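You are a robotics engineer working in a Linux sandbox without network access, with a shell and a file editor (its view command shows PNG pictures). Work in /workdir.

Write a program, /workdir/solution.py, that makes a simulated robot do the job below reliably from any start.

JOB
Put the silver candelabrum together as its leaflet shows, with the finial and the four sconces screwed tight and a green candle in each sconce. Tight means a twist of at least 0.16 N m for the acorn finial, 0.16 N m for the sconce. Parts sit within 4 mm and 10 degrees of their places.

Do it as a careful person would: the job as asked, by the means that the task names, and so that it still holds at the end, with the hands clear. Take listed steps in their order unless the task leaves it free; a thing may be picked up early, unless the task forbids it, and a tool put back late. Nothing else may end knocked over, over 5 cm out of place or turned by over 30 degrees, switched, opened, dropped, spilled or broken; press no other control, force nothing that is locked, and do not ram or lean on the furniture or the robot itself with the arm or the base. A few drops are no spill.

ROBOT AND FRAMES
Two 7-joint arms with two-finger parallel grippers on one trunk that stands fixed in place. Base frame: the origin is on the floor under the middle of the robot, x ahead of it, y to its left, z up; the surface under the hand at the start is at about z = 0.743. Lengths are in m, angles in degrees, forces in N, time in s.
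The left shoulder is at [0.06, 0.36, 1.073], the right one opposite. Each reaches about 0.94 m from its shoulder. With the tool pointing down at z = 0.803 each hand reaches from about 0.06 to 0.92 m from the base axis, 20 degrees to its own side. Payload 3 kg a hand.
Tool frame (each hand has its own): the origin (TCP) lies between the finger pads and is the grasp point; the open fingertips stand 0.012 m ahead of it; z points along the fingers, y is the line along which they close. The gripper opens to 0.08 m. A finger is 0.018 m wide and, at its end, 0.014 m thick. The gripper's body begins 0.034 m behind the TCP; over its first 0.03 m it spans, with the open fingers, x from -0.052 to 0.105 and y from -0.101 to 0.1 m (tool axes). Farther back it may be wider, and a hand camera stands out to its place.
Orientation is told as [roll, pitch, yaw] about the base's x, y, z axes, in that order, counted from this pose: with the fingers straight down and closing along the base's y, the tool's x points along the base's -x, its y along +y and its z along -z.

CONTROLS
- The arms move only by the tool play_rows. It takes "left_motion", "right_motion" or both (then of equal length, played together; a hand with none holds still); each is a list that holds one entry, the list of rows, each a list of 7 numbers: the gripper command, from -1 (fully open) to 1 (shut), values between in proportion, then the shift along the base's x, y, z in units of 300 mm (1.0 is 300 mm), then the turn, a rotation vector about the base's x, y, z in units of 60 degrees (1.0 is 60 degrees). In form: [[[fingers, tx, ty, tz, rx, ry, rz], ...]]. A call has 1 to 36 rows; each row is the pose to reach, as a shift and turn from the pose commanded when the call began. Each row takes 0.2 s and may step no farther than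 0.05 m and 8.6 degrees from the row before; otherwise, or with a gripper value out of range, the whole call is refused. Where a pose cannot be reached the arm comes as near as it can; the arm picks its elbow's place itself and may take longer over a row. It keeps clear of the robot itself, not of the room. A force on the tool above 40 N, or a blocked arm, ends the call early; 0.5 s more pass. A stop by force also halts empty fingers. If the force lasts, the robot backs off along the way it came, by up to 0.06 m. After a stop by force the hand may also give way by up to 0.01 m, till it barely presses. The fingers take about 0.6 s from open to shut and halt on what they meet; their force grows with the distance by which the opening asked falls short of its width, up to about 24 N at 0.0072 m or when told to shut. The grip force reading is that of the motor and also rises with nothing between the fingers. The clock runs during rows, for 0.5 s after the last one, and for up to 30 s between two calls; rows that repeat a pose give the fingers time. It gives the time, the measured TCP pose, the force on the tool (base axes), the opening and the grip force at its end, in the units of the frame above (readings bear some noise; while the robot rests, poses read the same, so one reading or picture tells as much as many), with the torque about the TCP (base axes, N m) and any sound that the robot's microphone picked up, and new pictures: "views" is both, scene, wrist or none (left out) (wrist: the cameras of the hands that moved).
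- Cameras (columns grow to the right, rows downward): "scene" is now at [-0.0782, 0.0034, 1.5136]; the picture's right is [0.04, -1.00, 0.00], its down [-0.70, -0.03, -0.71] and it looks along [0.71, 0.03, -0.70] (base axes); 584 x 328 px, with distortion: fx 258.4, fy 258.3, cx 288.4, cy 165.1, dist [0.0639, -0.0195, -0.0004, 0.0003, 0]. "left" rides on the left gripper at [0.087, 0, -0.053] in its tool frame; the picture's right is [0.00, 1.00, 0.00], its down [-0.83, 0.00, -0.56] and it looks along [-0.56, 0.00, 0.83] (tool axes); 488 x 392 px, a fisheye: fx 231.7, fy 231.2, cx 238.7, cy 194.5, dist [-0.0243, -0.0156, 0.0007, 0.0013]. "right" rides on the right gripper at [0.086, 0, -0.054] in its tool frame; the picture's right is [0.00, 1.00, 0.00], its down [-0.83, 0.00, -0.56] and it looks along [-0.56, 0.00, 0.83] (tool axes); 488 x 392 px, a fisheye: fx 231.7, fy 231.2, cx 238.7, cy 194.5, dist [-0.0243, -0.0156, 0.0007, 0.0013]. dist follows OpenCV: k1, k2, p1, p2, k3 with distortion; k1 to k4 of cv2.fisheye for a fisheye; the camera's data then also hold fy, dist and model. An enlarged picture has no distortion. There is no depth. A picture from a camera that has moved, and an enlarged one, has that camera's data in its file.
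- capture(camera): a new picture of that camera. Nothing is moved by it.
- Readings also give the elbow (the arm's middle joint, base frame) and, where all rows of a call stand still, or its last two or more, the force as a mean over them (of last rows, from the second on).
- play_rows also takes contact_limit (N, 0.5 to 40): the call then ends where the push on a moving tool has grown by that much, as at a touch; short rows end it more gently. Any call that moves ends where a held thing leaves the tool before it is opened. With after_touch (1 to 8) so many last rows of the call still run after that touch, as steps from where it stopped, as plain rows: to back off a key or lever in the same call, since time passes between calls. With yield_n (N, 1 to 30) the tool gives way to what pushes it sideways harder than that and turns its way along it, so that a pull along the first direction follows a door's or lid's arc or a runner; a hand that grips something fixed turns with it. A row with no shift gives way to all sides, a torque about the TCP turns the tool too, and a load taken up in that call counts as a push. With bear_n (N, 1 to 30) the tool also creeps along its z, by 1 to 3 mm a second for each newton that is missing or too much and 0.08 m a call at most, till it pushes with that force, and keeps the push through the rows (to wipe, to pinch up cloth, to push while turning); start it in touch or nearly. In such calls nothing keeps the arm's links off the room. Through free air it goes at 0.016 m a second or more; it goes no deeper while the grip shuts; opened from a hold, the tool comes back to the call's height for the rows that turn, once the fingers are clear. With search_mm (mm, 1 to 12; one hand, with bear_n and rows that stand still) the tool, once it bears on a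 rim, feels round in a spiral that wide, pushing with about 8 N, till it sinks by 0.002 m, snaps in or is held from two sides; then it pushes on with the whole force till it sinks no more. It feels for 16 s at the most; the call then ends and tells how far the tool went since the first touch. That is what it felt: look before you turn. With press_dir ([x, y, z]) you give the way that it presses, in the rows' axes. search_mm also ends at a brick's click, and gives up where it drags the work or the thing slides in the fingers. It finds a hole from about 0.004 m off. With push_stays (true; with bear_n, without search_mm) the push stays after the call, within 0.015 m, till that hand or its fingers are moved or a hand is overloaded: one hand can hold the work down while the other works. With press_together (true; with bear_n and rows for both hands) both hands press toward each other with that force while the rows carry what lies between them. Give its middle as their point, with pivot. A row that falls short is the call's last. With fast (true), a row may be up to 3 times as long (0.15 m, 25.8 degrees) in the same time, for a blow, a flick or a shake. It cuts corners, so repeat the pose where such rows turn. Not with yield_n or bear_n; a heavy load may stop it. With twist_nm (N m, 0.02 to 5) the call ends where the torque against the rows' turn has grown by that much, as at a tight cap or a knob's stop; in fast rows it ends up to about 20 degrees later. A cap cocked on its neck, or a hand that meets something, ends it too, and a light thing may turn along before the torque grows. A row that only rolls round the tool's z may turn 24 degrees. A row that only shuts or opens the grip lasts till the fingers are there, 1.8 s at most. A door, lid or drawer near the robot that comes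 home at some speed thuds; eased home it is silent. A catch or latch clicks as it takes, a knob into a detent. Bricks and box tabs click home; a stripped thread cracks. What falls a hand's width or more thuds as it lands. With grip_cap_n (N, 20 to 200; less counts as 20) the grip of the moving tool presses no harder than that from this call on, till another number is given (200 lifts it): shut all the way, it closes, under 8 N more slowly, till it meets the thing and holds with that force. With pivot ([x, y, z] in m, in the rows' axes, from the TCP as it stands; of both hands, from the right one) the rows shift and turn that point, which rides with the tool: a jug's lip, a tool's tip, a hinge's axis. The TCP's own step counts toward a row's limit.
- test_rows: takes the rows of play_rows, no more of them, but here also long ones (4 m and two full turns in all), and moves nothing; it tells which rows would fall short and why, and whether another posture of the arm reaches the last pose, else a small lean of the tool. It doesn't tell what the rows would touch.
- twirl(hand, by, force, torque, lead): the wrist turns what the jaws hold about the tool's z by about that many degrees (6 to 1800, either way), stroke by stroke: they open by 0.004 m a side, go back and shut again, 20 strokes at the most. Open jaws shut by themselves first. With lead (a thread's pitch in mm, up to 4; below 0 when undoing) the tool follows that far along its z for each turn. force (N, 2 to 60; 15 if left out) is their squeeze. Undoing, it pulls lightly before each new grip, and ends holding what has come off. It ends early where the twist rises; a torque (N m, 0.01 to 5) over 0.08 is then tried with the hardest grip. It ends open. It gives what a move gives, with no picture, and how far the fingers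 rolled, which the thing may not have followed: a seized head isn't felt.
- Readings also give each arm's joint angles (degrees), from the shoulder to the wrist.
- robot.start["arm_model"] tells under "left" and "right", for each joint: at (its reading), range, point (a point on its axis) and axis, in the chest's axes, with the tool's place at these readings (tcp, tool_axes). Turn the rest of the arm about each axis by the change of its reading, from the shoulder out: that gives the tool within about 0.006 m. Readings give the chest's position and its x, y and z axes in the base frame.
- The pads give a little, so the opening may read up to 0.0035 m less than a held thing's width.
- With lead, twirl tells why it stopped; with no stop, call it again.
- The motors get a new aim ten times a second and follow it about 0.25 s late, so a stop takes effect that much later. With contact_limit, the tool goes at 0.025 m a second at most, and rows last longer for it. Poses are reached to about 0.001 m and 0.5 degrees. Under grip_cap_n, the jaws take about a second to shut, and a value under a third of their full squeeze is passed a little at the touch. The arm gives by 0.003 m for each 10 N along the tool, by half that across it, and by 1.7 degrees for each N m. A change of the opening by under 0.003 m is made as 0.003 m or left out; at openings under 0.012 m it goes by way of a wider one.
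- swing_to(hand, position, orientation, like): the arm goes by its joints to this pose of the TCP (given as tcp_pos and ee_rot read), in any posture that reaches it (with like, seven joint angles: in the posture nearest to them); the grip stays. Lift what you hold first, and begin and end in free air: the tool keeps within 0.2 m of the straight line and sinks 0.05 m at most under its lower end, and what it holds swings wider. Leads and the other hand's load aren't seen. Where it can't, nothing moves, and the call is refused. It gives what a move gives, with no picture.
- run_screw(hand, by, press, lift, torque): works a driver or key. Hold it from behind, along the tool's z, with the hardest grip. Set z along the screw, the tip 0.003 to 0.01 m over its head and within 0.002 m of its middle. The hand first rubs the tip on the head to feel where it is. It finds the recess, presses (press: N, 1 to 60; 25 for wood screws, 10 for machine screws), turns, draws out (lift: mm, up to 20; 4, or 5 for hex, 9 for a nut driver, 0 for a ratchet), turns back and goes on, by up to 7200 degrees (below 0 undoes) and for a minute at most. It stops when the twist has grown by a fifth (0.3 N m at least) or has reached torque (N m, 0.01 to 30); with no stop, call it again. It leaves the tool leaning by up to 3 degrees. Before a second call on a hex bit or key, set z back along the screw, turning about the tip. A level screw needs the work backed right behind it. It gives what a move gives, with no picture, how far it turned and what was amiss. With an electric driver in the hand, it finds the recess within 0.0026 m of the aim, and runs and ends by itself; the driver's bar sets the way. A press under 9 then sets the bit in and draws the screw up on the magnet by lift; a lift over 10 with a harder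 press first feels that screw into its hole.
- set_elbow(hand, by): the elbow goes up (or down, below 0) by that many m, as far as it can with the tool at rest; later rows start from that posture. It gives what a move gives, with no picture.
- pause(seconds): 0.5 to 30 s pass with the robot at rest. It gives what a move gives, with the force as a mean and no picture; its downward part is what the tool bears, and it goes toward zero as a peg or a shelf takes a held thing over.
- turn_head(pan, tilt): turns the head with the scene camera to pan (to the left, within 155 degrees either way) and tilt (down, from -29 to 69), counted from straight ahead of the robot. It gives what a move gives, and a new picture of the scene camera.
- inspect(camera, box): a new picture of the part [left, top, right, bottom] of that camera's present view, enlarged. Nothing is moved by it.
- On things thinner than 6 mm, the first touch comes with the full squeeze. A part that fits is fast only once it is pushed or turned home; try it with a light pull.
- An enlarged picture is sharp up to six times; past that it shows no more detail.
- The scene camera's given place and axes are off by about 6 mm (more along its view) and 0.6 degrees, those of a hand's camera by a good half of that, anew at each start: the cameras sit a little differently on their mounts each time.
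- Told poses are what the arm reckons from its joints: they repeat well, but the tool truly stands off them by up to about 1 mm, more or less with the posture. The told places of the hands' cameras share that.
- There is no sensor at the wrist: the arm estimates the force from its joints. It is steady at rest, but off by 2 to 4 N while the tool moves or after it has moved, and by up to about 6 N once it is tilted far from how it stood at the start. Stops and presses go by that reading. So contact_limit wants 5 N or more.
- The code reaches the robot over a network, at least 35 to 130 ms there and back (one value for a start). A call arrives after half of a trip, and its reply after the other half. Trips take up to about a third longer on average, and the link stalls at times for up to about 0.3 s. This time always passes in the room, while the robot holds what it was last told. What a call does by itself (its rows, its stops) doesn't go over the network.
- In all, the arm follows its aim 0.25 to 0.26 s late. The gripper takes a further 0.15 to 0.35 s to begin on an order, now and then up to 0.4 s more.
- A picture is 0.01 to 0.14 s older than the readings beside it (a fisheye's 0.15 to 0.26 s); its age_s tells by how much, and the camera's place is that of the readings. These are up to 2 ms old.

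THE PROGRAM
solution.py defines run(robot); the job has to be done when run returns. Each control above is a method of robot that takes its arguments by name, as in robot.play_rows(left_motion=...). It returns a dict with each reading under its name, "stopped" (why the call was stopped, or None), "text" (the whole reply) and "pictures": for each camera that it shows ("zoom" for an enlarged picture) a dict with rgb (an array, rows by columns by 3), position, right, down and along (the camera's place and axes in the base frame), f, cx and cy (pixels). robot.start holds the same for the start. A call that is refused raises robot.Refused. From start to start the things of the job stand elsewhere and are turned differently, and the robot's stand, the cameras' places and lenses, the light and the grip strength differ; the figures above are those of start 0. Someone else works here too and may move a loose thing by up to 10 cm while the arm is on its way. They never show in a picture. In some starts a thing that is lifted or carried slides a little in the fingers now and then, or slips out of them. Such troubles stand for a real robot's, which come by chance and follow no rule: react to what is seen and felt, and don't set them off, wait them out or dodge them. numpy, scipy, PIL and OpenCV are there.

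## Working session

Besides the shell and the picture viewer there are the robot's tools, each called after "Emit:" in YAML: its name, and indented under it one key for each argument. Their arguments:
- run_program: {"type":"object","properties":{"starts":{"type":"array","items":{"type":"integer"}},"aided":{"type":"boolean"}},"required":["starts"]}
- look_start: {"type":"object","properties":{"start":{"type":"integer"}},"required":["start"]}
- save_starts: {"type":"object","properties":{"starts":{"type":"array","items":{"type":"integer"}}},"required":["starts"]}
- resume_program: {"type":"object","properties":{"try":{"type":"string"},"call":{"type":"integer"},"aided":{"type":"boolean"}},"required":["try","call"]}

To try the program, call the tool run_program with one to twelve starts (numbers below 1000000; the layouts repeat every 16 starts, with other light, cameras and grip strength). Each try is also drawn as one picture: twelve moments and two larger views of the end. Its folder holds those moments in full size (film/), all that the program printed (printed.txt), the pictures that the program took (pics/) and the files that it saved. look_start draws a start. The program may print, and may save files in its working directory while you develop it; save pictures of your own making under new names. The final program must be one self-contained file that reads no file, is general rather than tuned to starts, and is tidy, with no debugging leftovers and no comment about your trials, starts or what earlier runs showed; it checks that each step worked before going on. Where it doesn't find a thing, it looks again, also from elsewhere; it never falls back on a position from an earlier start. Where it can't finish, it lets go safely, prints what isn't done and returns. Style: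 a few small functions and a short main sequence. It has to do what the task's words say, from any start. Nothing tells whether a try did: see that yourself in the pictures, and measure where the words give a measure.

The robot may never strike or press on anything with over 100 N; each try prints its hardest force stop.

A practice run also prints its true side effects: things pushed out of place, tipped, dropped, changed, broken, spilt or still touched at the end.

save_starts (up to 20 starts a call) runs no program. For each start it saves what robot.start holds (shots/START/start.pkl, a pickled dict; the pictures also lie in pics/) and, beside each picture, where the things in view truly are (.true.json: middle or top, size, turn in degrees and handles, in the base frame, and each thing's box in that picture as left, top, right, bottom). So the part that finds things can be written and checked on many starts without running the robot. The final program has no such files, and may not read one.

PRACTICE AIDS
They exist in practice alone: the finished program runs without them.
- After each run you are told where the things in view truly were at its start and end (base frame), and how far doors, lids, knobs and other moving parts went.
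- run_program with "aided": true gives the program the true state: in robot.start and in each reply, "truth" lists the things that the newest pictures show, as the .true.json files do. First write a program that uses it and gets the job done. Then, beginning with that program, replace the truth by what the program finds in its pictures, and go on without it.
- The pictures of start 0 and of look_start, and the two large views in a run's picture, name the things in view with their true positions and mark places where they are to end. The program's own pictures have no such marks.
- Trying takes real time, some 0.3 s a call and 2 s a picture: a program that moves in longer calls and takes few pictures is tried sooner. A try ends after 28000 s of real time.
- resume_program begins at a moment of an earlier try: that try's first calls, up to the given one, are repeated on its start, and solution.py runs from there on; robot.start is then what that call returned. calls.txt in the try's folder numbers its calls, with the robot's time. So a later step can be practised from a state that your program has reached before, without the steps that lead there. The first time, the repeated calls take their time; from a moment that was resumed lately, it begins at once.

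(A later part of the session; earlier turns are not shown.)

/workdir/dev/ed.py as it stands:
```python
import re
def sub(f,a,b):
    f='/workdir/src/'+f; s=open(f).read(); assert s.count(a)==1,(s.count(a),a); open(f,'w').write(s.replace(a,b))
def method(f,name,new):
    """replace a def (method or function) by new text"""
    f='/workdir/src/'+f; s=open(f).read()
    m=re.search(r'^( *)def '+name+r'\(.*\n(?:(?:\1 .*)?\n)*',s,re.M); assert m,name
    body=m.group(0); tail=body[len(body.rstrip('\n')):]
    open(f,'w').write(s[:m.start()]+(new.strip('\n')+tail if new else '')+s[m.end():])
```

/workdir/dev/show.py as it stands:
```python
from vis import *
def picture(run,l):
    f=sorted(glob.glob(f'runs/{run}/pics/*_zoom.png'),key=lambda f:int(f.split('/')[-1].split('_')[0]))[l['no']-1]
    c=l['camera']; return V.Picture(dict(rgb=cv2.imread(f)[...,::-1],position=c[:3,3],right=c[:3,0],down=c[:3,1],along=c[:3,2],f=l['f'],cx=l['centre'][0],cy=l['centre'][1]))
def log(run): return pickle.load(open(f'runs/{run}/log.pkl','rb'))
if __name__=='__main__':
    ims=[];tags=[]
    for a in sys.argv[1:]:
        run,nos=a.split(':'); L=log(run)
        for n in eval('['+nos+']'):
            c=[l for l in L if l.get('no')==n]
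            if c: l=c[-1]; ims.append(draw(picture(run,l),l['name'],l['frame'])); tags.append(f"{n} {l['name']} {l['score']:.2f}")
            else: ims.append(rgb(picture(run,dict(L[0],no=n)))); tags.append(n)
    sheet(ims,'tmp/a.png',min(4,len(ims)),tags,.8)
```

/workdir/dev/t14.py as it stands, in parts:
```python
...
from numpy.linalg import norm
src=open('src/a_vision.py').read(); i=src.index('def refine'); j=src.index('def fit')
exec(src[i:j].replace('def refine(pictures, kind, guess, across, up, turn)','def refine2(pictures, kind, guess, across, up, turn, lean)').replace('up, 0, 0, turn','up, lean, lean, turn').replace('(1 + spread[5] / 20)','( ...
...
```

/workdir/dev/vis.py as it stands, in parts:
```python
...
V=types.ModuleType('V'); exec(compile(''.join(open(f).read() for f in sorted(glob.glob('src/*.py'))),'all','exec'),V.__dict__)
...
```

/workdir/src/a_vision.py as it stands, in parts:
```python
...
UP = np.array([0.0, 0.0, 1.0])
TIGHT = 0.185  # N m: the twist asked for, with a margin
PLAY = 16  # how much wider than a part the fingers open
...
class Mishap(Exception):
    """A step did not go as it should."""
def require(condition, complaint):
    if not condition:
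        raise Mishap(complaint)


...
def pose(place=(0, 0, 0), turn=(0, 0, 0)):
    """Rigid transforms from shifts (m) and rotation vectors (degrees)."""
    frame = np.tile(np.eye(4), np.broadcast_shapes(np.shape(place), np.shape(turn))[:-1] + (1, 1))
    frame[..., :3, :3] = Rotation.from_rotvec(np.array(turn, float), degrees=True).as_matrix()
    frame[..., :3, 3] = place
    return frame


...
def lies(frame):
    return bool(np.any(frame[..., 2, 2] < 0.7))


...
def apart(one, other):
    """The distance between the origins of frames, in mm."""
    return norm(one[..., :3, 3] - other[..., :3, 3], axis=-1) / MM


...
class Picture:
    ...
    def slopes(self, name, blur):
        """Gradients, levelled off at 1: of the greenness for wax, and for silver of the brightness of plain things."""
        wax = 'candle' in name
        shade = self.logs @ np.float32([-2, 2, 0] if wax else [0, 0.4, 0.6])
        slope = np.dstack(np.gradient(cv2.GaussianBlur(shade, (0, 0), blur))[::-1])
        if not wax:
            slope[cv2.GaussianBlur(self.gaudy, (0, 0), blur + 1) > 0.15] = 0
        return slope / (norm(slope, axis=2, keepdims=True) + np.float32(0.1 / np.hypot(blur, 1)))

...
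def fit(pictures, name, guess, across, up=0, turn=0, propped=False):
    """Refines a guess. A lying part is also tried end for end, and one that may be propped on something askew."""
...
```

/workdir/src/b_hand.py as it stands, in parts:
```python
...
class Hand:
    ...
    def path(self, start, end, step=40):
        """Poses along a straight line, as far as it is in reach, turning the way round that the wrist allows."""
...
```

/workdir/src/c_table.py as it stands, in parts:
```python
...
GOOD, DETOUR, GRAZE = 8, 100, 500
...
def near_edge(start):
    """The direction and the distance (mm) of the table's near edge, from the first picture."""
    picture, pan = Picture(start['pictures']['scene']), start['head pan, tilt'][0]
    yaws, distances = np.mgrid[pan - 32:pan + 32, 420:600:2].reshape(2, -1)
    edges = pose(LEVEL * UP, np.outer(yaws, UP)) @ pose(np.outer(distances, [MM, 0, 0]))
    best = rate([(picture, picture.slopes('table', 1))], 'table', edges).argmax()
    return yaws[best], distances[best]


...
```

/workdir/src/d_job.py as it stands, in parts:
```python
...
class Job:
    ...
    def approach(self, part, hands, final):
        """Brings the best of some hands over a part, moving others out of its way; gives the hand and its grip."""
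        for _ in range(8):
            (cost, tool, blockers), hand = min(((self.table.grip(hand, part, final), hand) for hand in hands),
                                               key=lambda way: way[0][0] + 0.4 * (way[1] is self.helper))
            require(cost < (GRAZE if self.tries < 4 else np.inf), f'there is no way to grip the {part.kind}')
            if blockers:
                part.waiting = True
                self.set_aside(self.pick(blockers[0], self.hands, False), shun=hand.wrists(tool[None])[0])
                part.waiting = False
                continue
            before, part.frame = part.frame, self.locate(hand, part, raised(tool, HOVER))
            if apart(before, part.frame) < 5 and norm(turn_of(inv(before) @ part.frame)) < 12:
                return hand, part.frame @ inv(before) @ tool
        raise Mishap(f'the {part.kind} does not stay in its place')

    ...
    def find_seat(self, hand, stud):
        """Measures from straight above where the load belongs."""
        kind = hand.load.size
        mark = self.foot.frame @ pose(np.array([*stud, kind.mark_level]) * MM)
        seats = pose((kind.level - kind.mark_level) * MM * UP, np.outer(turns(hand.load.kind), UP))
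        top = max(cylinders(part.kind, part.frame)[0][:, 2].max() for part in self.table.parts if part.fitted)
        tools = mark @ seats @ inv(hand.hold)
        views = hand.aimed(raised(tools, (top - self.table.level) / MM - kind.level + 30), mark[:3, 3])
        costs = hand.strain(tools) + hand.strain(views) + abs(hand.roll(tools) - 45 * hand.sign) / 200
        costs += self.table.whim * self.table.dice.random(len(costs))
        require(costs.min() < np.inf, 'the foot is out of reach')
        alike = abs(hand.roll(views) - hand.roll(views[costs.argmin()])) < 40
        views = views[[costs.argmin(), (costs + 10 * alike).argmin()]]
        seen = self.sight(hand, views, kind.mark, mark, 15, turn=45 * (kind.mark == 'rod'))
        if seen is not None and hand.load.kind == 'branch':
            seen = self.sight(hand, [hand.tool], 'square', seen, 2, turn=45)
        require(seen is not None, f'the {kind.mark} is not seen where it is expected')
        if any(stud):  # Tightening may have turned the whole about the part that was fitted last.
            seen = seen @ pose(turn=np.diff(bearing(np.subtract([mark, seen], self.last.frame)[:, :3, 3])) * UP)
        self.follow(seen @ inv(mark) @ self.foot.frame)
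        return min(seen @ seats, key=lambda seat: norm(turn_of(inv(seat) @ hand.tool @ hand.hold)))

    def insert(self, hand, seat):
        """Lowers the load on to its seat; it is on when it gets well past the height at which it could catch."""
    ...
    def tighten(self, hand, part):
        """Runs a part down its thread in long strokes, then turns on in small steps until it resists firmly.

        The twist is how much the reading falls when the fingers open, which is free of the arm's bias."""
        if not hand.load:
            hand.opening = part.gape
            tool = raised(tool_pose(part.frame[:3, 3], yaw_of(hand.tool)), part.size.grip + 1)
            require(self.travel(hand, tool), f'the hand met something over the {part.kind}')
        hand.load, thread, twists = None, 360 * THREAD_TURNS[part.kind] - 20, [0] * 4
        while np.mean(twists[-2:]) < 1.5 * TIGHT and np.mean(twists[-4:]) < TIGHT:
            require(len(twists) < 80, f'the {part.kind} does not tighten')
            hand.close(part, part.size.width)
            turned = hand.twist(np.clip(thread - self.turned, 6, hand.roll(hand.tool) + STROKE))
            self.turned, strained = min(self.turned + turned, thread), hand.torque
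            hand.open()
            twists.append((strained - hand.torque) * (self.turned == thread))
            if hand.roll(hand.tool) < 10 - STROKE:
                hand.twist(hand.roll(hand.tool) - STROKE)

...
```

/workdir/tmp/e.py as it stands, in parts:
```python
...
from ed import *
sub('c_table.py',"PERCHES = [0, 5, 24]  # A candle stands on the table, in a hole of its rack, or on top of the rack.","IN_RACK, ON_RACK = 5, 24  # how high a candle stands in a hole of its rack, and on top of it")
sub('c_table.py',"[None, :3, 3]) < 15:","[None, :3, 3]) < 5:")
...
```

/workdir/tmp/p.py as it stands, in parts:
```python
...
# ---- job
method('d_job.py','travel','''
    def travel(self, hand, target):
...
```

```bash
cd /workdir; python3 - <<'E'
import sys; sys.path.insert(0,'dev')
from ed import *
sub('a_vision.py',"        if not wax:\n","        if not wax and name != 'table':\n")
sub('c_table.py',"420:600:2","420:630:2")
E
awk '$1>=516 && $1<=560' runs/042_start300/joints.txt | cut -c1-130; grep "TIGHT sconce 28" runs/042_start300/trace.txt
```

```text
516 play_ r [ 0.529 -0.51   0.9  ] [  0   0 -18] [ -9   7  -9 139   2  34  -2] [-1.6, -2.4, 0.9] 0.0293
517 play_ r [ 0.529 -0.51   0.9  ] [  0   0 -18] [ -9   7  -9 139   2  34  -2] [-1.7, -2.1, 0.7] 0.0293
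518 play_ r [ 0.53 -0.51  0.9 ] [   0    0 -107] [ -2   7 -16 139   3  34  88] [1.5, -0.2, 1.0] 0.0293
519 play_ r [ 0.529 -0.51   0.9  ] [   0    0 -108] [ -2   7 -16 139   3  34  88] [0.1, 0.4, 1.6] 0.0463
520 play_ r [ 0.529 -0.511  0.899] [  0   0 162] [ -22    7    4  139   -1   35 -179] [-0.6, -0.5, 0.5] 0.0463
521 play_ r [ 0.529 -0.511  0.899] [  0   0 162] [ -22    7    4  139   -1   35 -179] [-0.6, 0.5, 0.7] 0.0302
522 play_ r [ 0.529 -0.511  0.898] [   0    0 -108] [ -2   7 -16 139   3  34  88] [-0.1, -4.1, 0.6] 0.0302
523 play_ r [ 0.529 -0.51   0.9  ] [   0    0 -108] [ -2   7 -16 139   3  34  88] [-0.7, -0.2, 0.4] 0.0462
524 play_ r [ 0.529 -0.511  0.899] [  0   0 162] [ -22    7    4  138   -2   35 -179] [-0.8, -0.4, 1.3] 0.0462
525 play_ r [ 0.529 -0.51   0.899] [  0   0 162] [ -22    7    4  138   -2   35 -179] [0.1, -2.1, 1.2] 0.0291
526 play_ r [ 0.529 -0.511  0.898] [   0    0 -108] [ -2   7 -16 139   3  34  88] [-1.6, -1.4, 1.2] 0.0291
527 play_ r [ 0.53 -0.51  0.9 ] [   0    0 -108] [ -2   7 -16 139   3  34  88] [-1.1, -0.4, 0.2] 0.0461
528 play_ r [ 0.53 -0.51  0.9 ] [  0   0 163] [ -22    7    4  138   -2   35 -179] [-0.9, -0.6, 0.4] 0.0461
529 play_ r [ 0.53 -0.51  0.9 ] [  0   0 162] [ -22    7    4  138   -2   35 -179] [-0.9, -0.7, 0.4] 0.0302
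530 play_ r [ 0.529 -0.51   0.899] [   0    0 -108] [ -2   7 -15 139   2  34  88] [-0.8, -1.5, -1.3] 0.0302
531 play_ r [ 0.529 -0.51   0.9  ] [   0    0 -108] [ -2   7 -15 139   2  34  88] [-1.8, -0.5, 0.7] 0.0463
532 play_ r [ 0.53  -0.51   0.899] [  0   0 162] [ -22    7    4  138   -2   35 -179] [-0.3, -0.2, 0.6] 0.0463
533 play_ r [ 0.529 -0.51   0.899] [  0   0 162] [ -22    7    4  138   -1   35 -179] [-1.2, 0.1, 0.9] 0.0291
534 play_ r [ 0.529 -0.51   0.898] [0 0 3] [-11   7  -7 139   2  34 -22] [0.1, -0.9, 1.7] 0.0291
535 play_ r [ 0.529 -0.51   0.9  ] [0 0 3] [-11   7  -7 139   2  34 -22] [0.2, -1.3, 0.4] 0.0461
536 play_ r [ 0.529 -0.51   0.9  ] [0 0 3] [-11   7  -7 139   2  34 -22] [0.0, -1.3, 0.2] 0.0291
537 play_ r [ 0.529 -0.51   0.9  ] [ 0  0 -4] [-10   7  -7 139   2  34 -16] [-1.5, -1.2, 0.0] 0.0291
538 play_ r [ 0.529 -0.51   0.9  ] [ 0  0 -4] [-10   7  -7 139   2  34 -16] [-1.2, -1.0, 0.0] 0.0461
539 play_ r [ 0.529 -0.51   0.9  ] [ 0  0 -3] [-10   7  -7 139   2  34 -16] [-1.6, -1.0, -0.1] 0.0291
540 play_ r [ 0.529 -0.51   0.9  ] [ 0  0 -9] [-10   7  -8 139   2  34 -10] [-0.8, -1.0, 0.3] 0.0291
541 play_ r [ 0.529 -0.51   0.9  ] [ 0  0 -9] [-10   7  -8 139   2  34 -10] [-0.8, -1.3, 0.4] 0.0461
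542 play_ r [ 0.529 -0.51   0.9  ] [ 0  0 -9] [-10   7  -8 139   2  34 -10] [-1.0, -1.4, 0.2] 0.029
543 play_ r [ 0.529 -0.51   0.9  ] [  0   0 -15] [-10   7  -8 139   2  34  -5] [-5.1, 1.3, 0.1] 0.029
544 play_ r [ 0.529 -0.51   0.9  ] [  0   0 -15] [ -9   7  -8 139   2  34  -4] [-2.0, 0.7, -0.6] 0.046
545 play_ r [ 0.529 -0.51   0.9  ] [  0   0 -15] [ -9   7  -8 139   2  34  -4] [-2.1, 0.8, -0.5] 0.0291
546 play_ r [ 0.528 -0.509  0.9  ] [  0   0 -16] [ -9   7  -8 139   3  34  -4] [-0.2, 1.2, 0.8] 0.0297
547 play_ r [ 0.528 -0.51   0.9  ] [  0   0 -16] [-10   7  -8 139   3  34  -4] [-0.2, -1.4, -0.1] 0.0456
548 play_ r [ 0.528 -0.509  0.9  ] [  0   0 -16] [ -9   7  -8 139   3  34  -4] [-3.1, -0.6, 0.5] 0.0296
549 play_ r [ 0.528 -0.509  0.9  ] [  0   0 -22] [ -9   7  -9 139   3  34   2] [-1.1, 1.0, -1.0] 0.0296
550 play_ r [ 0.528 -0.51   0.899] [  0   0 -22] [ -9   7  -9 139   3  34   2] [-0.7, -0.7, 0.2] 0.0456
551 play_ r [ 0.528 -0.51   0.899] [  0   0 -22] [ -9   7  -9 139   3  34   2] [-0.8, 0.5, 0.3] 0.0296
552 play_ r [ 0.528 -0.51   0.899] [  0   0 -28] [ -9   7  -9 139   3  34   8] [-1.1, -0.3, 1.5] 0.0296
553 play_ r [ 0.528 -0.51   0.899] [  0   0 -28] [ -9   7  -9 139   3  34   8] [-1.2, -0.5, 1.3] 0.0456
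554 play_ r [ 0.528 -0.51   0.899] [  0   0 -28] [ -9   7  -9 139   3  34   8] [-1.2, -0.6, 1.4] 0.0296
555 play_ r [ 0.528 -0.51   0.899] [  0   0 -34] [ -8   7 -10 139   3  33  14] [-0.9, -0.1, 0.5] 0.0296
556 play_ r [ 0.528 -0.51   0.899] [  0   0 -34] [ -8   7 -10 139   3  33  14] [-1.3, -0.8, 0.6] 0.0456
557 play_ r [ 0.528 -0.51   0.899] [  0   0 -34] [ -8   7 -10 139   3  33  15] [-1.3, -0.6, 0.7] 0.0296
558 play_ r [ 0.529 -0.51   0.899] [  0   0 -40] [ -8   7 -10 139   3  33  20] [-0.7, 0.4, 0.8] 0.0296
559 play_ r [ 0.528 -0.51   0.899] [  0   0 -40] [ -8   7 -10 139   3  33  20] [-0.9, -0.2, 0.7] 0.0456
560 play_ r [ 0.529 -0.51   0.899] [  0   0 -40] [ -8   7 -10 139   3  33  20] [-1.0, 0.0, 0.9] 0.0296
[605 1165s] TIGHT sconce 28 [-0.5  0.4 -0.3] -0.09/29.3 -0.03/30.2 0.06/29.1 -0.02/30.2 0.08/29.1 0.00/29.1 0.04/29.1 0.17/29.0 0.07/29.7 -0.04/29.6 -0.03/29.6 -0.02/29.6 -0.02/29.6 -0.02/29.6 -0.02/29.5 -0.02/29.5 -0.02/29.5 -0.03/29.5 0.01/29.5 0.08/29.4 -0.11/29.1 0.00/29.1 0.05/29.1 -0.03/30.2 -0.02/30.1 0.09/30.1 0.23/30.1 0.33/30.1
```

```bash
cd /workdir; python3 - <<'E'
import sys; sys.path.insert(0,'dev')
from ed import *
sub('a_vision.py',"TIGHT = 0.185 ","TIGHT = 0.17 ")
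sub('d_job.py',"- 20, [0] * 4","- 20, [0]")
sub('d_job.py',"while np.mean(twists[-2:]) < 1.5 * TIGHT and np.mean(twists[-4:]) < TIGHT:","while min(twists[-3:]) < TIGHT:")
sub('d_job.py',"np.clip(thread - self.turned, 6,","np.clip(thread - self.turned, 5,")
sub('d_job.py',"then turns on in small steps until it resists firmly.","then on in small steps until it resists three in a row.")
sub('d_job.py',"kind.mark, mark, 15, turn","kind.mark, mark, 26 if any(stud) else 15, turn")
sub('d_job.py',"""            require(cost < (GRAZE if self.tries < 4 else np.inf), f'there is no way to grip the {part.kind}')
""","""            if cost >= (GRAZE if self.tries < 4 else np.inf):
                self.table.phantoms += [part] * lies(part.frame)
                raise Mishap(f'there is no way to grip the {part.kind}')
""")
E
./build.sh dev/hooks.py; cat > dev/wide.py <<'E'
from show import *
import collections
from numpy.linalg import norm
D=collections.defaultdict(list); rng=np.random.default_rng(0); t=time.time()
for f in sorted(glob.glob('runs/042*/log.pkl')):
    run=f[5:-8]
    for l in log(run):
        if l.get('by')!='sight' or l['score']<.4 or l['spread']!=15 or l['name'] not in('stud','pan','sconce'): continue
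        g=V.pose([*rng.uniform(-.024,.024,2),0])@l['frame']
        fr,s=V.fit([picture(run,l)],l['name'],g,26)
        D[l['name']].append((round(float(V.apart(fr,l['frame'])),1),round(float(s),2),round(float(l['score']),2)))
for k in sorted(D): v=sorted(D[k]); print(k,len(v),v[-4:])
print(time.time()-t)
E
python3 dev/wide.py; python3 dev/fake.py 'range(0,16,3)' 0 | cut -c1-200
```

```text
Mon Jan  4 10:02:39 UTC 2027
pan 35 [(0.2, 0.59, 0.65), (0.3, 0.48, 0.59), (0.3, 0.56, 0.61), (0.3, 0.65, 0.66)]
sconce 33 [(0.1, 0.76, 0.76), (0.1, 0.79, 0.8), (0.1, 0.81, 0.82), (0.2, 0.52, 0.56)]
stud 36 [(0.1, 0.87, 0.87), (0.2, 0.56, 0.59), (0.2, 0.63, 0.65), (0.3, 0.7, 0.73)]
13.931262731552124
== 0 R:fo L:st R:st L:br R:br L:fi R:fi Setback: the finial is not in its seat
R:fi Setback: the finial is not in its seat
R:fi Setback: the finial is not in its seat
R:fi Setback: the finial is not in its seat
R:fi Setback: the finial is not in its seat
R:fi Setback: the finial is not in its seat
R:fi Setback: the finial is not in its seat
R:fi Setback: the finial is not in its seat
R:fi Setback: the finial is not in its seat
R:fi Setback: the finial is not in its seat
R:fi Setback: the finial is not in its seat
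R:fi Setback: the finial is not in its seat
Not fitted: finial, pan, pan, pan, pan, sconce, sconce, sconce, sconce, candle, candle, candle, candle
== 3 R:fo L:st R:st L:br R:br L:fi R:fi Setback: the finial is not in its seat
R:fi Setback: the finial is not in its seat
R:fi Setback: the finial is not in its seat
R:fi Setback: the finial is not in its seat
R:fi Setback: the finial is not in its seat
R:fi Setback: the finial is not in its seat
R:fi Setback: the finial is not in its seat
R:fi Setback: the finial is not in its seat
R:fi Setback: the finial is not in its seat
R:fi Setback: the finial is not in its seat
R:fi Setback: the finial is not in its seat
R:fi Setback: the finial is not in its seat
Not fitted: finial, pan, pan, pan, pan, sconce, sconce, sconce, sconce, candle, candle, candle, candle
== 6 R:fo L:st R:st L:br R:br L:fi R:fi Setback: the finial is not in its seat
R:fi Setback: the finial is not in its seat
R:fi Setback: the finial is not in its seat
R:fi Setback: the finial is not in its seat
R:fi Setback: the finial is not in its seat
R:fi Setback: the finial is not in its seat
R:fi Setback: the finial is not in its seat
R:fi Setback: the finial is not in its seat
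R:fi Setback: the finial is not in its seat
R:fi Setback: the finial is not in its seat
R:fi Setback: the finial is not in its seat
R:fi Setback: the finial is not in its seat
Not fitted: finial, pan, pan, pan, pan, sconce, sconce, sconce, sconce, candle, candle, candle, candle
== 9 R:fo L:st R:st L:br R:br R:fi Setback: the finial is not in its seat
R:fi Setback: the finial is not in its seat
R:fi Setback: the finial is not in its seat
R:fi Setback: the finial is not in its seat
R:fi Setback: the finial is not in its seat
R:fi Setback: the finial is not in its seat
R:fi Setback: the finial is not in its seat
R:fi Setback: the finial is not in its seat
R:fi Setback: the finial is not in its seat
R:fi Setback: the finial is not in its seat
R:fi Setback: the finial is not in its seat
R:fi Setback: the finial is not in its seat
Not fitted: finial, pan, pan, pan, pan, sconce, sconce, sconce, sconce, candle, candle, candle, candle
== 12 R:fo R:st L:br R:br L:fi R:fi Setback: the finial is not in its seat
R:fi Setback: the finial is not in its seat
R:fi Setback: the finial is not in its seat
R:fi Setback: the finial is not in its seat
R:fi Setback: the finial is not in its seat
R:fi Setback: the finial is not in its seat
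R:fi Setback: the finial is not in its seat
R:fi Setback: the finial is not in its seat
R:fi Setback: the finial is not in its seat
R:fi Setback: the finial is not in its seat
R:fi Setback: the finial is not in its seat
R:fi Setback: the finial is not in its seat
Not fitted: finial, pan, pan, pan, pan, sconce, sconce, sconce, sconce, candle, candle, candle, candle
== 15 R:fo R:st L:br R:br L:fi R:fi Setback: the finial is not in its seat
R:fi Setback: the finial is not in its seat
R:fi Setback: the finial is not in its seat
R:fi Setback: the finial is not in its seat
R:fi Setback: the finial is not in its seat
R:fi Setback: the finial is not in its seat
R:fi Setback: the finial is not in its seat
R:fi Setback: the finial is not in its seat
R:fi Setback: the finial is not in its seat
R:fi Setback: the finial is not in its seat
R:fi Setback: the finial is not in its seat
R:fi Setback: the finial is not in its seat
Not fitted: finial, pan, pan, pan, pan, sconce, sconce, sconce, sconce, candle, candle, candle, candle
```

```bash
cd /workdir && cat src/*.py | awk 'length>120' ; ./build.sh && python3 dev/lint.py; wc -l src/*.py solution.py; cat build.sh
```

```text
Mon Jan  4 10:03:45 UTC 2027
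  nodoc require 3
  nodoc raised 2
  nodoc lies 2
  nodoc turn_of 2
  nodoc yaw_of 2
  nodoc bearing 2
  nodoc wrap 2
  nodoc outline 2
  nodoc middle_of 2
  nodoc edges_in 2
unused def run
  nodoc run 9
  nodoc size 2
  nodoc gape 2
  nodoc __init__ 8
  nodoc pixels 3
  nodoc misfit 4
  nodoc __init__ 9
  nodoc read 9
  nodoc open 3
  nodoc __init__ 9
  nodoc loose 2
  nodoc clearance 2
  nodoc __init__ 7
  nodoc set_down 8
long mount 22
  nodoc missing 2
  nodoc effort 2
   300 src/a_vision.py
   194 src/b_hand.py
   221 src/c_table.py
   390 src/d_job.py
  1105 solution.py
  2210 total
#!/bin/sh
cd /workdir; cat src/*.py "$@" > solution.py; python3 -c "import solution"; rm -rf __pycache__; date
```

```bash
cd /workdir && cat src/a_vision.py
```

```text
"""Puts the silver candelabrum together.

The main hand surveys the table, carries the foot to a clear spot and fits every part there, in the leaflet's order.
Parts that it cannot take as they stand are first brought closer by either hand.
Poses are 4 x 4 transforms in metres; the measures of parts and hands are in millimetres, angles in degrees.
"""
from collections import namedtuple
from contextlib import suppress
from dataclasses import dataclass
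from itertools import product

import cv2
import numpy as np
from numpy.linalg import inv, norm
from scipy import ndimage
from scipy.optimize import least_squares
from scipy.spatial.transform import Rotation

MM = 0.001
UP = np.array([0.0, 0.0, 1.0])
TIGHT = 0.17  # N m: the twist asked for, with a margin
PLAY = 16  # how much wider than a part the fingers open
HOVER = 85  # how far above a grip the hand stops to look

# ---------------------------------------------------------------- the parts

STUDS = 60.1 * np.array([(1, 1), (1, -1), (-1, -1), (-1, 1)])
ARMS = [(*stud * share, 11, 47 * share) for stud in STUDS for share in (0.35, 0.6, 0.8, 1)]

# How many there are; the height and width of the grip; the height of the seat above the table, and how far the part
# slides to get there; the outline that marks the seat, and its height; cylinders (x, y, radius, top) round the part.
Kind = namedtuple('Kind', 'count grip width level depth mark mark_level bulk')
KINDS = {
    'foot': Kind(1, 113, 9.5, 0, 0, None, 0, [(0, 0, 60, 20), (0, 0, 35, 30), (0, 0, 6, 141)]),
    'stem': Kind(1, 44, 38, 30, 96, 'rod', 0, [(0, 0, 20, 70)]),
    'branch': Kind(1, 28, 29, 100, 26, 'stem', 30, [(0, 0, 15, 30)] + ARMS),
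    'finial': Kind(1, 13.5, 25, 136, 5, 'hub', 100, [(0, 0, 13, 38)]),
    'pan': Kind(4, 13.5, 46.5, 136, 11, 'stud', 136, [(0, 0, 24, 10)]),
    'sconce': Kind(4, 28, 30, 141, 6, 'pan', 136, [(0, 0, 16, 38)]),
    'candle': Kind(4, 76, 20, 154, 22, 'sconce', 138, [(0, 0, 10, 106)]),
}
THREAD_TURNS = {'finial': 6, 'sconce': 3}
# A toppled part: the height of its base's middle, its tilt, and the lean from which it rights itself.
LYING = {'stem': (14.7, 84, 12), 'finial': (12.6, 90, 20), 'sconce': (14.3, 89, 15), 'candle': (10, 90, 4)}

# An edge point is (x, y, z) of a centre, radius, angle, lean of the surface, how it follows the viewer, and sign.
FIXED, RING, FLANK = range(3)


def ring(r, z, sign, arc=180, count=32, side=0, lean=0):
    """Edge points of a level circle, or of its arc toward the viewer; sign is 1 where the inside is the brighter."""
    angles = np.radians(side + arc * (np.arange(count) * 2 + 1 - count) / count)
    return [(0, 0, z, r, angle, lean, RING, sign) for angle in angles]


def flank(low, high, sign, count=4):
    """Edge points on both sides of the silhouette of a cone between two (radius, height) points."""
    slope = (high[0] - low[0]) / (high[1] - low[1])
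    points = np.linspace(low, high, 2 * count + 1)[1::2]
    return [(0, 0, z, r, side, slope, FLANK, sign) for r, z in points for side in (-1, 1)]


def square(half, z, sign):
    """Edge points of a level square."""
    return [(-t * np.sin(angle), t * np.cos(angle), z, half, angle, 0, FIXED, sign)
            for angle in np.radians([0, 90, 180, 270]) for t in np.linspace(-0.8, 0.8, 6) * half]


def patch(*profile):
    """Edge points around a bright stretch of a lying part, given by (radius, height) points."""
    points = ring(*profile[0], 1, 70, 6, lean=20) + ring(*profile[-1], 1, 70, 6, lean=-20)
    for low, high in zip(profile, profile[1:]):
        points += flank(low, high, 1, round((high[1] - low[1]) ** 0.5))
    return points


COLLARS = [(*stud, 36, 11, angle, 0, FIXED, 1) for stud in STUDS for angle in np.radians(range(0, 360, 20))]
EDGES = {
    'table': [(0, y, 0, 0, 0, 0, FIXED, 0) for y in range(-1200, 350, 10)],
    'foot': ring(59.5, 7.8, 1, count=40) + ring(46, 16, 1),
    'rod': ring(46, 16, 1, count=16) + ring(15, 30, 1, count=16) + square(4, 126, -1),
    'stem': ring(14, 70, 1) + ring(6.1, 70, -1),
    'square': square(4, 96, 0),
    'hub': ring(13, 30, 1) + square(4.4, 30, -1),
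    'branch': ring(13, 30, 1) + square(4.4, 30, -1) + COLLARS,
    'stud': ring(11, 0, 1),
    'finial': ring(12.6, 14, 1, 100, 20) + ring(10.5, 16, -1, 80, 20),
    'pan': ring(24, 10, 1, count=48) + ring(3.75, 2, -1, count=16),
    'sconce': ring(16, 38, 1) + ring(11.95, 38, -1),
    'candle': flank((10, 35), (10, 92), 1, 8) + flank((10, 92), (4, 100), 1, 6) + ring(10, 92, 1, 80, 10, 180),
    'lying stem': patch((11, -2), (6, 13), (12, 34), (16, 48), (14, 55)) + patch((9, 65), (7, 70)),
    'lying finial': patch((9, -1), (10, 14)) + patch((5, 17), (8, 23), (2, 34)),
    'lying sconce': patch((6, 0), (5, 6)) + patch((2, 15), (8, 19), (11, 39)),
    'lying candle': patch((10, 0), (10, 90), (4, 100)),
}
EDGES = {name: np.array(rows) * [MM, MM, MM, MM, 1, 1, 1, 1] for name, rows in EDGES.items()}


@dataclass(eq=False)
class Part:
    """A part of the candelabrum; its frame lies in the middle of its base, with z along its axis."""
    kind: str
    frame: np.ndarray
    fitted: bool = False
    waiting: bool = False  # for other parts to be moved out of the way
    awkward: bool = False  # It lies, and may be gripped at any angle that gets it out into the open.

    @property
    def size(self):
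        return KINDS[self.kind]

    @property
    def gape(self):
        return self.size.width + PLAY + 20 * self.awkward


class Mishap(Exception):
    """A step did not go as it should."""


def require(condition, complaint):
    if not condition:
        raise Mishap(complaint)


# ---------------------------------------------------------------- geometry

def pose(place=(0, 0, 0), turn=(0, 0, 0)):
    """Rigid transforms from shifts (m) and rotation vectors (degrees)."""
    frame = np.tile(np.eye(4), np.broadcast_shapes(np.shape(place), np.shape(turn))[:-1] + (1, 1))
    frame[..., :3, :3] = Rotation.from_rotvec(np.array(turn, float), degrees=True).as_matrix()
    frame[..., :3, 3] = place
    return frame


def carry(frame, points):
    """Transforms rows of points."""
    return points @ np.swapaxes(frame[..., :3, :3], -1, -2) + frame[..., None, :3, 3]


def raised(frame, height):
    return pose(height * MM * UP) @ frame


def toppled(kind):
    """The pose of a part that lies with its middle over the origin."""
    height, tilt, _ = LYING[kind]
    return pose(np.array([-KINDS[kind].bulk[0][3] / 2, 0, height]) * MM, [0, tilt, 0])


def lies(frame):
    return bool(np.any(frame[..., 2, 2] < 0.7))


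def attitude_of(kind, frame):
    """The pose at the origin of a part that stands or lies, as it does in this frame."""
    return toppled(kind) if lies(frame) else pose()


def turn_of(frame):
    return Rotation.from_matrix(frame[..., :3, :3]).as_rotvec(degrees=True)


def yaw_of(frame):
    return np.degrees(np.arctan2(-frame[..., 0, 1], frame[..., 1, 1]))


def bearing(way):
    return np.degrees(np.arctan2(way[..., 1], way[..., 0]))


def wrap(angle, period=360):
    return (angle + period / 2) % period - period / 2


def apart(one, other):
    """The distance between the origins of frames, in mm."""
    return norm(one[..., :3, 3] - other[..., :3, 3], axis=-1) / MM


# ---------------------------------------------------------------- seeing

class Picture:
    """An undistorted picture; fix corrects the pose that is told for its camera."""

    def __init__(self, shot, fix=np.eye(4)):
        self.told = pose(shot['position'])
        self.told[:3, :3] = np.column_stack([shot['right'], shot['down'], shot['along']])
        self.camera = self.told @ fix
        self.f, self.centre = shot['f'], np.array([shot['cx'], shot['cy']])
        self.logs = np.log(shot['rgb'].astype(np.float32) + 8)
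        tint = cv2.GaussianBlur(self.logs[..., 0] - self.logs[..., 2], (0, 0), 1)
        self.gaudy = np.float32(abs(tint - np.median(tint)) > 0.6)

    def pixels(self, points):
        seen = carry(inv(self.camera), points)
        return self.centre + self.f * seen[..., :2] / np.maximum(seen[..., 2:], MM)

    def sample(self, image, points):
        """The values of an image of this view at rows of points in the room."""
        pixels = self.pixels(points).astype(np.float32)
        return cv2.remap(image, pixels, None, cv2.INTER_LINEAR, borderValue=[np.nan] * 4)

    def blot(self, part):
        """Blots a known part out, so that it is not taken for another."""
        for bottom, top, radius in zip(cylinders(part.kind, part.frame, 0)[0], *cylinders(part.kind, part.frame)):
            width = int(2 * radius * MM * self.f / norm(top - self.camera[:3, 3])) + 1
            cv2.line(self.logs, *self.pixels(np.array([bottom, top])).astype(int).tolist(), [np.nan] * 3, width)

    def slopes(self, name, blur):
        """Gradients, levelled off at 1: of the greenness for wax, and for silver of the brightness of plain things."""
        wax = 'candle' in name
        shade = self.logs @ np.float32([-2, 2, 0] if wax else [0, 0.4, 0.6])
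        slope = np.dstack(np.gradient(cv2.GaussianBlur(shade, (0, 0), blur))[::-1])
        if not wax and name != 'table':
            slope[cv2.GaussianBlur(self.gaudy, (0, 0), blur + 1) > 0.15] = 0
        return slope / (norm(slope, axis=2, keepdims=True) + np.float32(0.1 / np.hypot(blur, 1)))

    def match(self, name, frames, slopes):
        """For each pose of an outline, how strongly its edges show in sum, and how many are in view."""
        x, y, z, r, angle, lean, style, sign = EDGES[name].T
        ex, ey, ez = np.einsum('nij,ni->jn', frames[:, :3, :3], self.camera[:3, 3] - frames[:, :3, 3])[..., None]
        graze = np.where(style == FLANK, (r + lean * (ez - z)) / np.hypot(ex, ey), 0)
        angle = np.where(style == FLANK, angle * np.arccos(np.clip(graze, -1, 1)), angle)
        angle = angle + (style != FIXED) * np.arctan2(ey, ex)
        cos, sin = np.cos(angle), np.sin(angle)
        x, y = x + r * cos, y + r * sin
        lean = np.where((style == FLANK) | (lean != 0), lean, (cos * (ex - x) + sin * (ey - y)) / (ez - z))
        outward = np.dstack([cos, sin, -lean]) @ np.swapaxes(frames[:, :3, :3], 1, 2) @ self.camera[:3, :2]
        slope = self.sample(slopes, carry(frames, np.dstack([x, y, z + 0 * x])))
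        fall = -(slope * outward).sum(2) / norm(outward, axis=2)
        shown = (abs(graze) < 1) & np.isfinite(fall)
        return np.where(sign == 0, abs(fall), sign * fall).sum(1, where=shown), shown.sum(1)


def outline(kind, frame):
    return 'lying ' + kind if lies(frame) else kind


def middle_of(name, frames):
    return carry(frames, EDGES[name][:, :3].mean(0)[None])[..., 0, :]


def edges_in(pictures, name, blur):
    return [(picture, picture.slopes(name, blur)) for picture in pictures]


def rate(views, name, frames):
    """How well poses of an outline agree with (picture, slopes) pairs, from 0 to 1."""
    total, count = np.sum([picture.match(name, frames, slopes) for picture, slopes in views], axis=0)
    return total / np.maximum(count, 0.6 * len(EDGES[name]))


def refine(pictures, name, guess, across, up=0, turn=0, lean=0):
    """The best pose of an outline within so many mm and degrees from a guess, and its rating."""
    dice = np.random.default_rng(0)
    spread = np.array([across, across, up, lean, lean, turn], float)
    pivot = pose(middle_of(name, guess))
    scale = MM * pictures[0].f / norm(pivot[:3, 3] - pictures[0].camera[:3, 3])
    pixels, finest = max(across, up) * scale, max(1, 1.3 * scale * ('lying' in name or name == 'foot'))
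    count = int(np.clip(pixels ** 2 * (1 + turn / 20) * (1 + lean), 300, 8000))
    moves = np.vstack([0 * spread, dice.uniform(-1, 1, (count, 6)) * spread])
    for blur in np.geomspace(max(pixels / 20, 1.2 * finest), finest, 4):
        views = edges_in(pictures, name, blur)
        for _ in range(3):
            frames = pivot @ pose(moves[:, :3] * MM, moves[:, 3:]) @ inv(pivot) @ guess
            scores = rate(views, name, frames)
            best = np.argsort(-scores)[:20]
            steps = moves[best] - moves[best[0]]
            steps = np.vstack([steps, dice.normal(size=(300, 20)) @ steps * dice.uniform(0, 0.3, (300, 1))])
            moves = np.clip(moves[best[0]] + steps, -spread, spread)
    return frames[best[0]], scores[best[0]]


def fit(pictures, name, guess, across, up=0, turn=0, propped=False):
    """Refines a guess. A lying part is also tried end for end, and one that may be propped on something askew."""
    guesses = [guess]
    if lies(guess):
        attitude = toppled(name.split()[-1])
        guesses.append(guess @ inv(attitude) @ pose(turn=180 * UP) @ attitude)
    hits = [refine(pictures, name, guess, across, up, turn) for guess in guesses]
    if propped:
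        askew = [refine(pictures, name, raised(frame, 5), 12, 8, turn, 16) for frame, _ in hits]
        hits += [(frame, score - 0.09) for frame, score in askew]
    return max(hits, key=lambda hit: hit[1])


def solve_mount(pictures, points):
    """The correction of a camera's mount that brings the sightings of one point together, the point and the misfit."""
    told = np.array([picture.told for picture in pictures])
    seen = carry(inv([picture.camera for picture in pictures]), points[:, None])[:, 0]
    rays = seen / norm(seen, axis=1, keepdims=True)

    def misfit(x):
        errors = (carry(inv(told @ pose(x[:3] * MM, x[3:6])), points[:1] + x[6:] * MM)[:, 0] - seen) / MM
        errors -= 0.8 * rays * (errors * rays).sum(1, keepdims=True)
        return np.r_[errors.ravel(), 0.05 * x[:3], 0.4 * x[3:6]]

    best = least_squares(misfit, np.zeros(9))
    return pose(best.x[:3] * MM, best.x[3:6]), points[0] + best.x[6:] * MM, abs(best.fun[:-6]).max()
```

```bash
cd /workdir && cat src/b_hand.py
```

```text
# ---------------------------------------------------------------- the hands

DOWN = np.diag([-1.0, 1, -1, 1])
SQUEEZE = 8.5  # how much less than a part's width gives the full grip
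NEAREST, FARTHEST = 0.25, 0.716  # m, from the shoulder to the wrist


def block(xs, ys, zs):
    """Points that fill a box."""
    sides = [np.linspace(low, high, int((high - low) / 14) + 2) for low, high in (xs, ys, zs)]
    return np.stack(np.meshgrid(*sides), -1).reshape(-1, 3)


FINGER = np.vstack([block((-9, 9), (0, 15), (-6, 12)), block((-10, 10), (4, 27), (-30, -14))])
PALM = np.vstack([block((-26, 26), (-103, 103), (-60, -35)), block((-52, -26), (-15, 15), (-85, -43)),
                  block((72, 105), (-15, 15), (-54, -41))])


def tool_pose(place, yaw, tilt=0):
    """Fingers down and turned by yaw; tilt leans the hand so that its camera rises."""
    return pose(place, np.multiply.outer(yaw, UP)) @ pose(turn=np.multiply.outer(tilt, [0, 1, 0])) @ DOWN


class Hand:
    """An arm with its gripper and camera; hold is the pose of its load in the tool frame."""

    def __init__(self, robot, side):
        self.robot, self.side = robot, side
        self.sign = 1 if side == 'left' else -1
        self.shoulder = np.add(robot.start['chest position'], [0.06, 0.36 * self.sign, 0])
        self.rest = tool_pose(self.shoulder + [0.33, 0.14 * self.sign, 0.03], 0)
        self.lens = self.read(robot.start)['pictures'][side]
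        self.mount = inv(self.tool) @ Picture(self.lens).told
        self.fix, self.calibrated = np.eye(4), False
        self.opening, self.load, self.hold, self.gripped = 80.0, None, None, 0

    def read(self, reply):
        self.tcp = np.array(reply[self.side + '_tcp_pos'])
        turn = Rotation.from_euler('xyz', reply[self.side + '_ee_rot'], degrees=True)
        self.tool = pose(self.tcp, turn.as_rotvec(degrees=True)) @ DOWN
        self.width = reply[self.side + '_grip_width'] / MM
        self.push, self.torque = reply[self.side + '_ft_force'][2], reply[self.side + '_moment'][2]
        self.joints = reply[self.side + '_joint angles']
        self.stopped = reply.get('stopped') or ''
        return reply

    def wrists(self, tools):
        """Where the wrist joint stands for these tool poses."""
        way = carry(inv(tools), self.shoulder[None]) * [1, 1, 0]
        return carry(tools, 0.088 * way / norm(way, axis=2, keepdims=True) - 0.207 * UP)[:, 0]

    def shape(self, tools, opening):
        """Level discs, as middles and radii (mm), that bound the hand and its load from below in each tool pose."""
        finger = FINGER + [0, max(opening, self.gripped) / 2, 0]
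        points = carry(tools, np.vstack([PALM, finger, finger * [1, -1, 1]]) * MM)
        wrists = self.wrists(tools)
        inward = self.sign * np.cross(wrists - tools[:, :3, 3], tools[:, :3, 2])
        forearms = wrists + 0.12 * (self.shoulder + 0.1 * UP - wrists)
        joints = np.stack([wrists, wrists + 0.85 * inward, forearms, tools[:, :3, 3] - 0.14 * tools[:, :3, 2]], 1)
        sizes = np.r_[np.zeros(points.shape[1]), 60, 55, 55, 48]
        points = np.hstack([points, joints - sizes[-4:, None] * MM * UP])
        if self.load:
            bottoms, radii = cylinders(self.load.kind, tools @ self.hold, 0)
            points, sizes = np.hstack([points, bottoms]), np.r_[sizes, radii]
        return points, sizes

    def roll(self, tools):
        """How far these tool poses are turned from the middle of the last joint's range."""
        return wrap(yaw_of(tools) - bearing(tools[..., :3, 3] - self.shoulder) + 45 * self.sign)

    def strain(self, tools):
        """How hard these tool poses are for the arm; infinite where they are out of reach."""
        way = self.wrists(tools) - self.shoulder
        reach = norm(way, axis=1)
        ahead, lean, up = (pose(turn=-np.outer(bearing(way), UP)) @ tools)[:, :3, 2].T
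        forearm = np.arcsin(-way[:, 2] / reach) + np.arccos(np.minimum((reach ** 2 + 0.0476) / (0.7856 * reach), 1))
        bend = np.degrees(np.arctan2(-up, ahead) - forearm) - 12
        roll = abs(self.roll(tools)) + 40 * abs(lean)
        strain = np.maximum([3 * abs(lean), (roll - 135) / 30, -bend / 15, 60 * (reach - 0.7)], 0).sum(0)
        possible = (reach > NEAREST) & (reach < FARTHEST) & (roll < 152) & (bend > -27) & (abs(lean) < 0.45)
        return np.where(possible, strain, np.inf)

    def path(self, start, end, step=40):
        """Poses along a straight line, as far as it is in reach, turning the way round that the wrist allows."""
        ends = np.array([start, end])
        yaws = self.roll(ends) + bearing(ends[:, :3, 3] - self.shoulder) - 45 * self.sign
        ends = np.column_stack([ends[:, :3, 3], yaws, turn_of(pose(turn=-np.outer(yaws, UP)) @ ends @ DOWN)])
        change = ends[1] - ends[0]
        way = np.linspace(*ends, int(max(norm(change[:3]) / (step * MM), norm(change[3:]) / 8)) + 2)
        tools = pose(way[:, :3], np.outer(way[:, 3], UP)) @ pose(turn=way[:, 4:]) @ DOWN
        arms = self.wrists(tools) - self.shoulder
        spans = np.sqrt(np.clip(norm(arms, axis=1), NEAREST, FARTHEST) ** 2 - arms[:, 2] ** 2)
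        return pose(arms * np.outer(spans / norm(arms[:, :2], axis=1) - 1, [1, 1, 0])) @ tools

    def play(self, tools, **options):
        """Goes through some poses and watches the load; tells why it was stopped, if it was."""
        shifts, turns = (tools[:, :3, 3] - self.tcp) / 0.3, turn_of(tools @ inv(self.tool)) / 60
        rows = [[1 - self.opening / 40, *shift, *turn] for shift, turn in zip(shifts.tolist(), turns.tolist())]
        self.read(self.robot.play_rows(**{self.side + '_motion': [rows]}, **options))
        if self.load and (abs(self.width - self.gripped) > 2.5 or 'left the tool' in self.stopped):
            raise Mishap(f'the {self.load.kind} has slipped')
        return self.stopped

    def move(self, target, step=40, **options):
        """Goes to a pose by steps of so many mm, and tells whether it got there."""
        most = 34 if options else 20
        for _ in range(6):
            way = self.path(self.tool, target, step)[1:]
            last = len(way) <= most
            stopped = self.play(np.vstack([way, way[-1:], way[-1:]]) if last else way[:most], **options)
            if stopped or last and not 2.5 < apart(self.tool, way[-1]) < 6:
                break
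        return apart(self.tool, target) < 3 and norm(turn_of(inv(target) @ self.tool)) < 2

    def above(self, target):
        """How many mm higher than a pose the tool is."""
        return (self.tcp[2] - target[2, 3]) / MM

    def lower(self, target, step=5):
        """Lines up over a pose and sinks to it slowly, stopping at a touch."""
        self.move(raised(target, self.above(target)))
        return self.move(target, step, contact_limit=9)

    def bear(self, force, **options):
        """Presses down on the spot."""
        self.play(np.array([self.tool] * 8), bear_n=force, press_dir=[0, 0, -1], **options)

    def settle(self, target):
        """Sinks to a pose, or until the load bears on something."""
        bias = self.push
        if not self.lower(target, 2):
            self.bear(max(bias + 4, 2))

    def twist(self, angle, **options):
        """Turns the tool clockwise about the vertical, and tells how far it got."""
        before = self.roll(self.tool)
        angles = np.linspace(0, angle, int(abs(angle) / 18) + 2)[1:]
        self.play(pose(self.tcp, -np.outer(angles, UP)) @ pose(-self.tcp) @ self.tool, fast=True, **options)
        return before - self.roll(self.tool)

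    def unwind(self):
        """Raises the elbow when it has drifted to one side; a twisted or locked arm is reset, high above the table."""
        if abs(self.joints[2]) > 30 and abs(self.joints[1]) > 12 and not self.load:
            self.read(self.robot.set_elbow(hand=self.side, by=0.2))
        (swing, _, twist, bend, _, _, roll), here = self.joints, self.tool
        if abs(swing) > 160 or bend < 25 or abs(twist) > 90 and not self.load:
            self.move(raised(here, -self.above(self.rest)))
            orientation = Rotation.from_matrix((self.tool @ DOWN)[:3, :3]).as_euler('xyz', degrees=True)
            with suppress(self.robot.Refused):
                self.read(self.robot.swing_to(
                    hand=self.side, position=self.tcp.tolist(), orientation=orientation.tolist(),
                    like=[float(bearing(self.tcp - self.shoulder)), 10, 0, 110, 0, 70, roll]))
            self.move(here)

    def close(self, part, squeeze=SQUEEZE):
        """Grips a part, asking for so many mm less than its width; fingers that lose it then do not snap shut."""
        self.opening, self.gripped = max(part.size.width - squeeze, 0), part.size.width
        self.play(self.tool[None])
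        if part.awkward:
            self.gripped = np.clip(self.width, self.gripped - 2, self.gripped + 22)
        require(abs(self.width - self.gripped) < 2.5, f'the fingers missed the {part.kind}')

    def open(self):
        self.opening, self.gripped, self.load = self.gripped + PLAY, 0, None
        self.play(self.tool[None])

    def look(self, point, radius):
        """An enlarged picture of what lies within so many mm of a point."""
        seen = carry(inv(self.tool @ self.mount @ self.fix), point[None])[0]
        angle = np.arctan2(norm(seen[:2]), seen[2])
        angle *= np.polyval([*self.lens['dist'][::-1], 1], angle ** 2)
        middle = [self.lens['cx'], self.lens['cy']] + self.lens['f'] * angle * seen[:2] / norm(seen[:2])
        half = np.clip(self.lens['f'] * np.arctan2(radius * MM, norm(seen)), 36, 132)
        middle = np.clip(middle, half, np.array(self.lens['rgb'].shape[1::-1]) - half)
        reply = self.robot.inspect(camera=self.side, box=np.r_[middle - half, middle + half].tolist())
        return Picture(reply['pictures']['zoom'], self.fix)

    def view(self, name, frame, margin):
        """A picture of a whole outline."""
        points = EDGES[name]
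        radius = (norm(points[:, :3] - points[:, :3].mean(0), axis=1) + points[:, 3]).max() / MM
        return self.look(middle_of(name, frame), radius + margin)

    def aimed(self, tools, point, slant=0):
        """Tool poses shifted sideways, so that the camera looks down on a point at a slant."""
        way = point - (tools @ self.mount @ self.fix)[..., :3, 3]
        back = np.cross(tools[..., :3, 1], UP) * np.tan(np.radians(slant)) * way[..., 2:]
        return pose((way + back) * [1, 1, 0]) @ tools

    def stretch(self, frames):
        """How far (mm) places are from the middle of the arm's reach."""
        return abs(norm((frames[..., :3, 3] - self.shoulder)[..., :2], axis=-1) / MM - 535)
```

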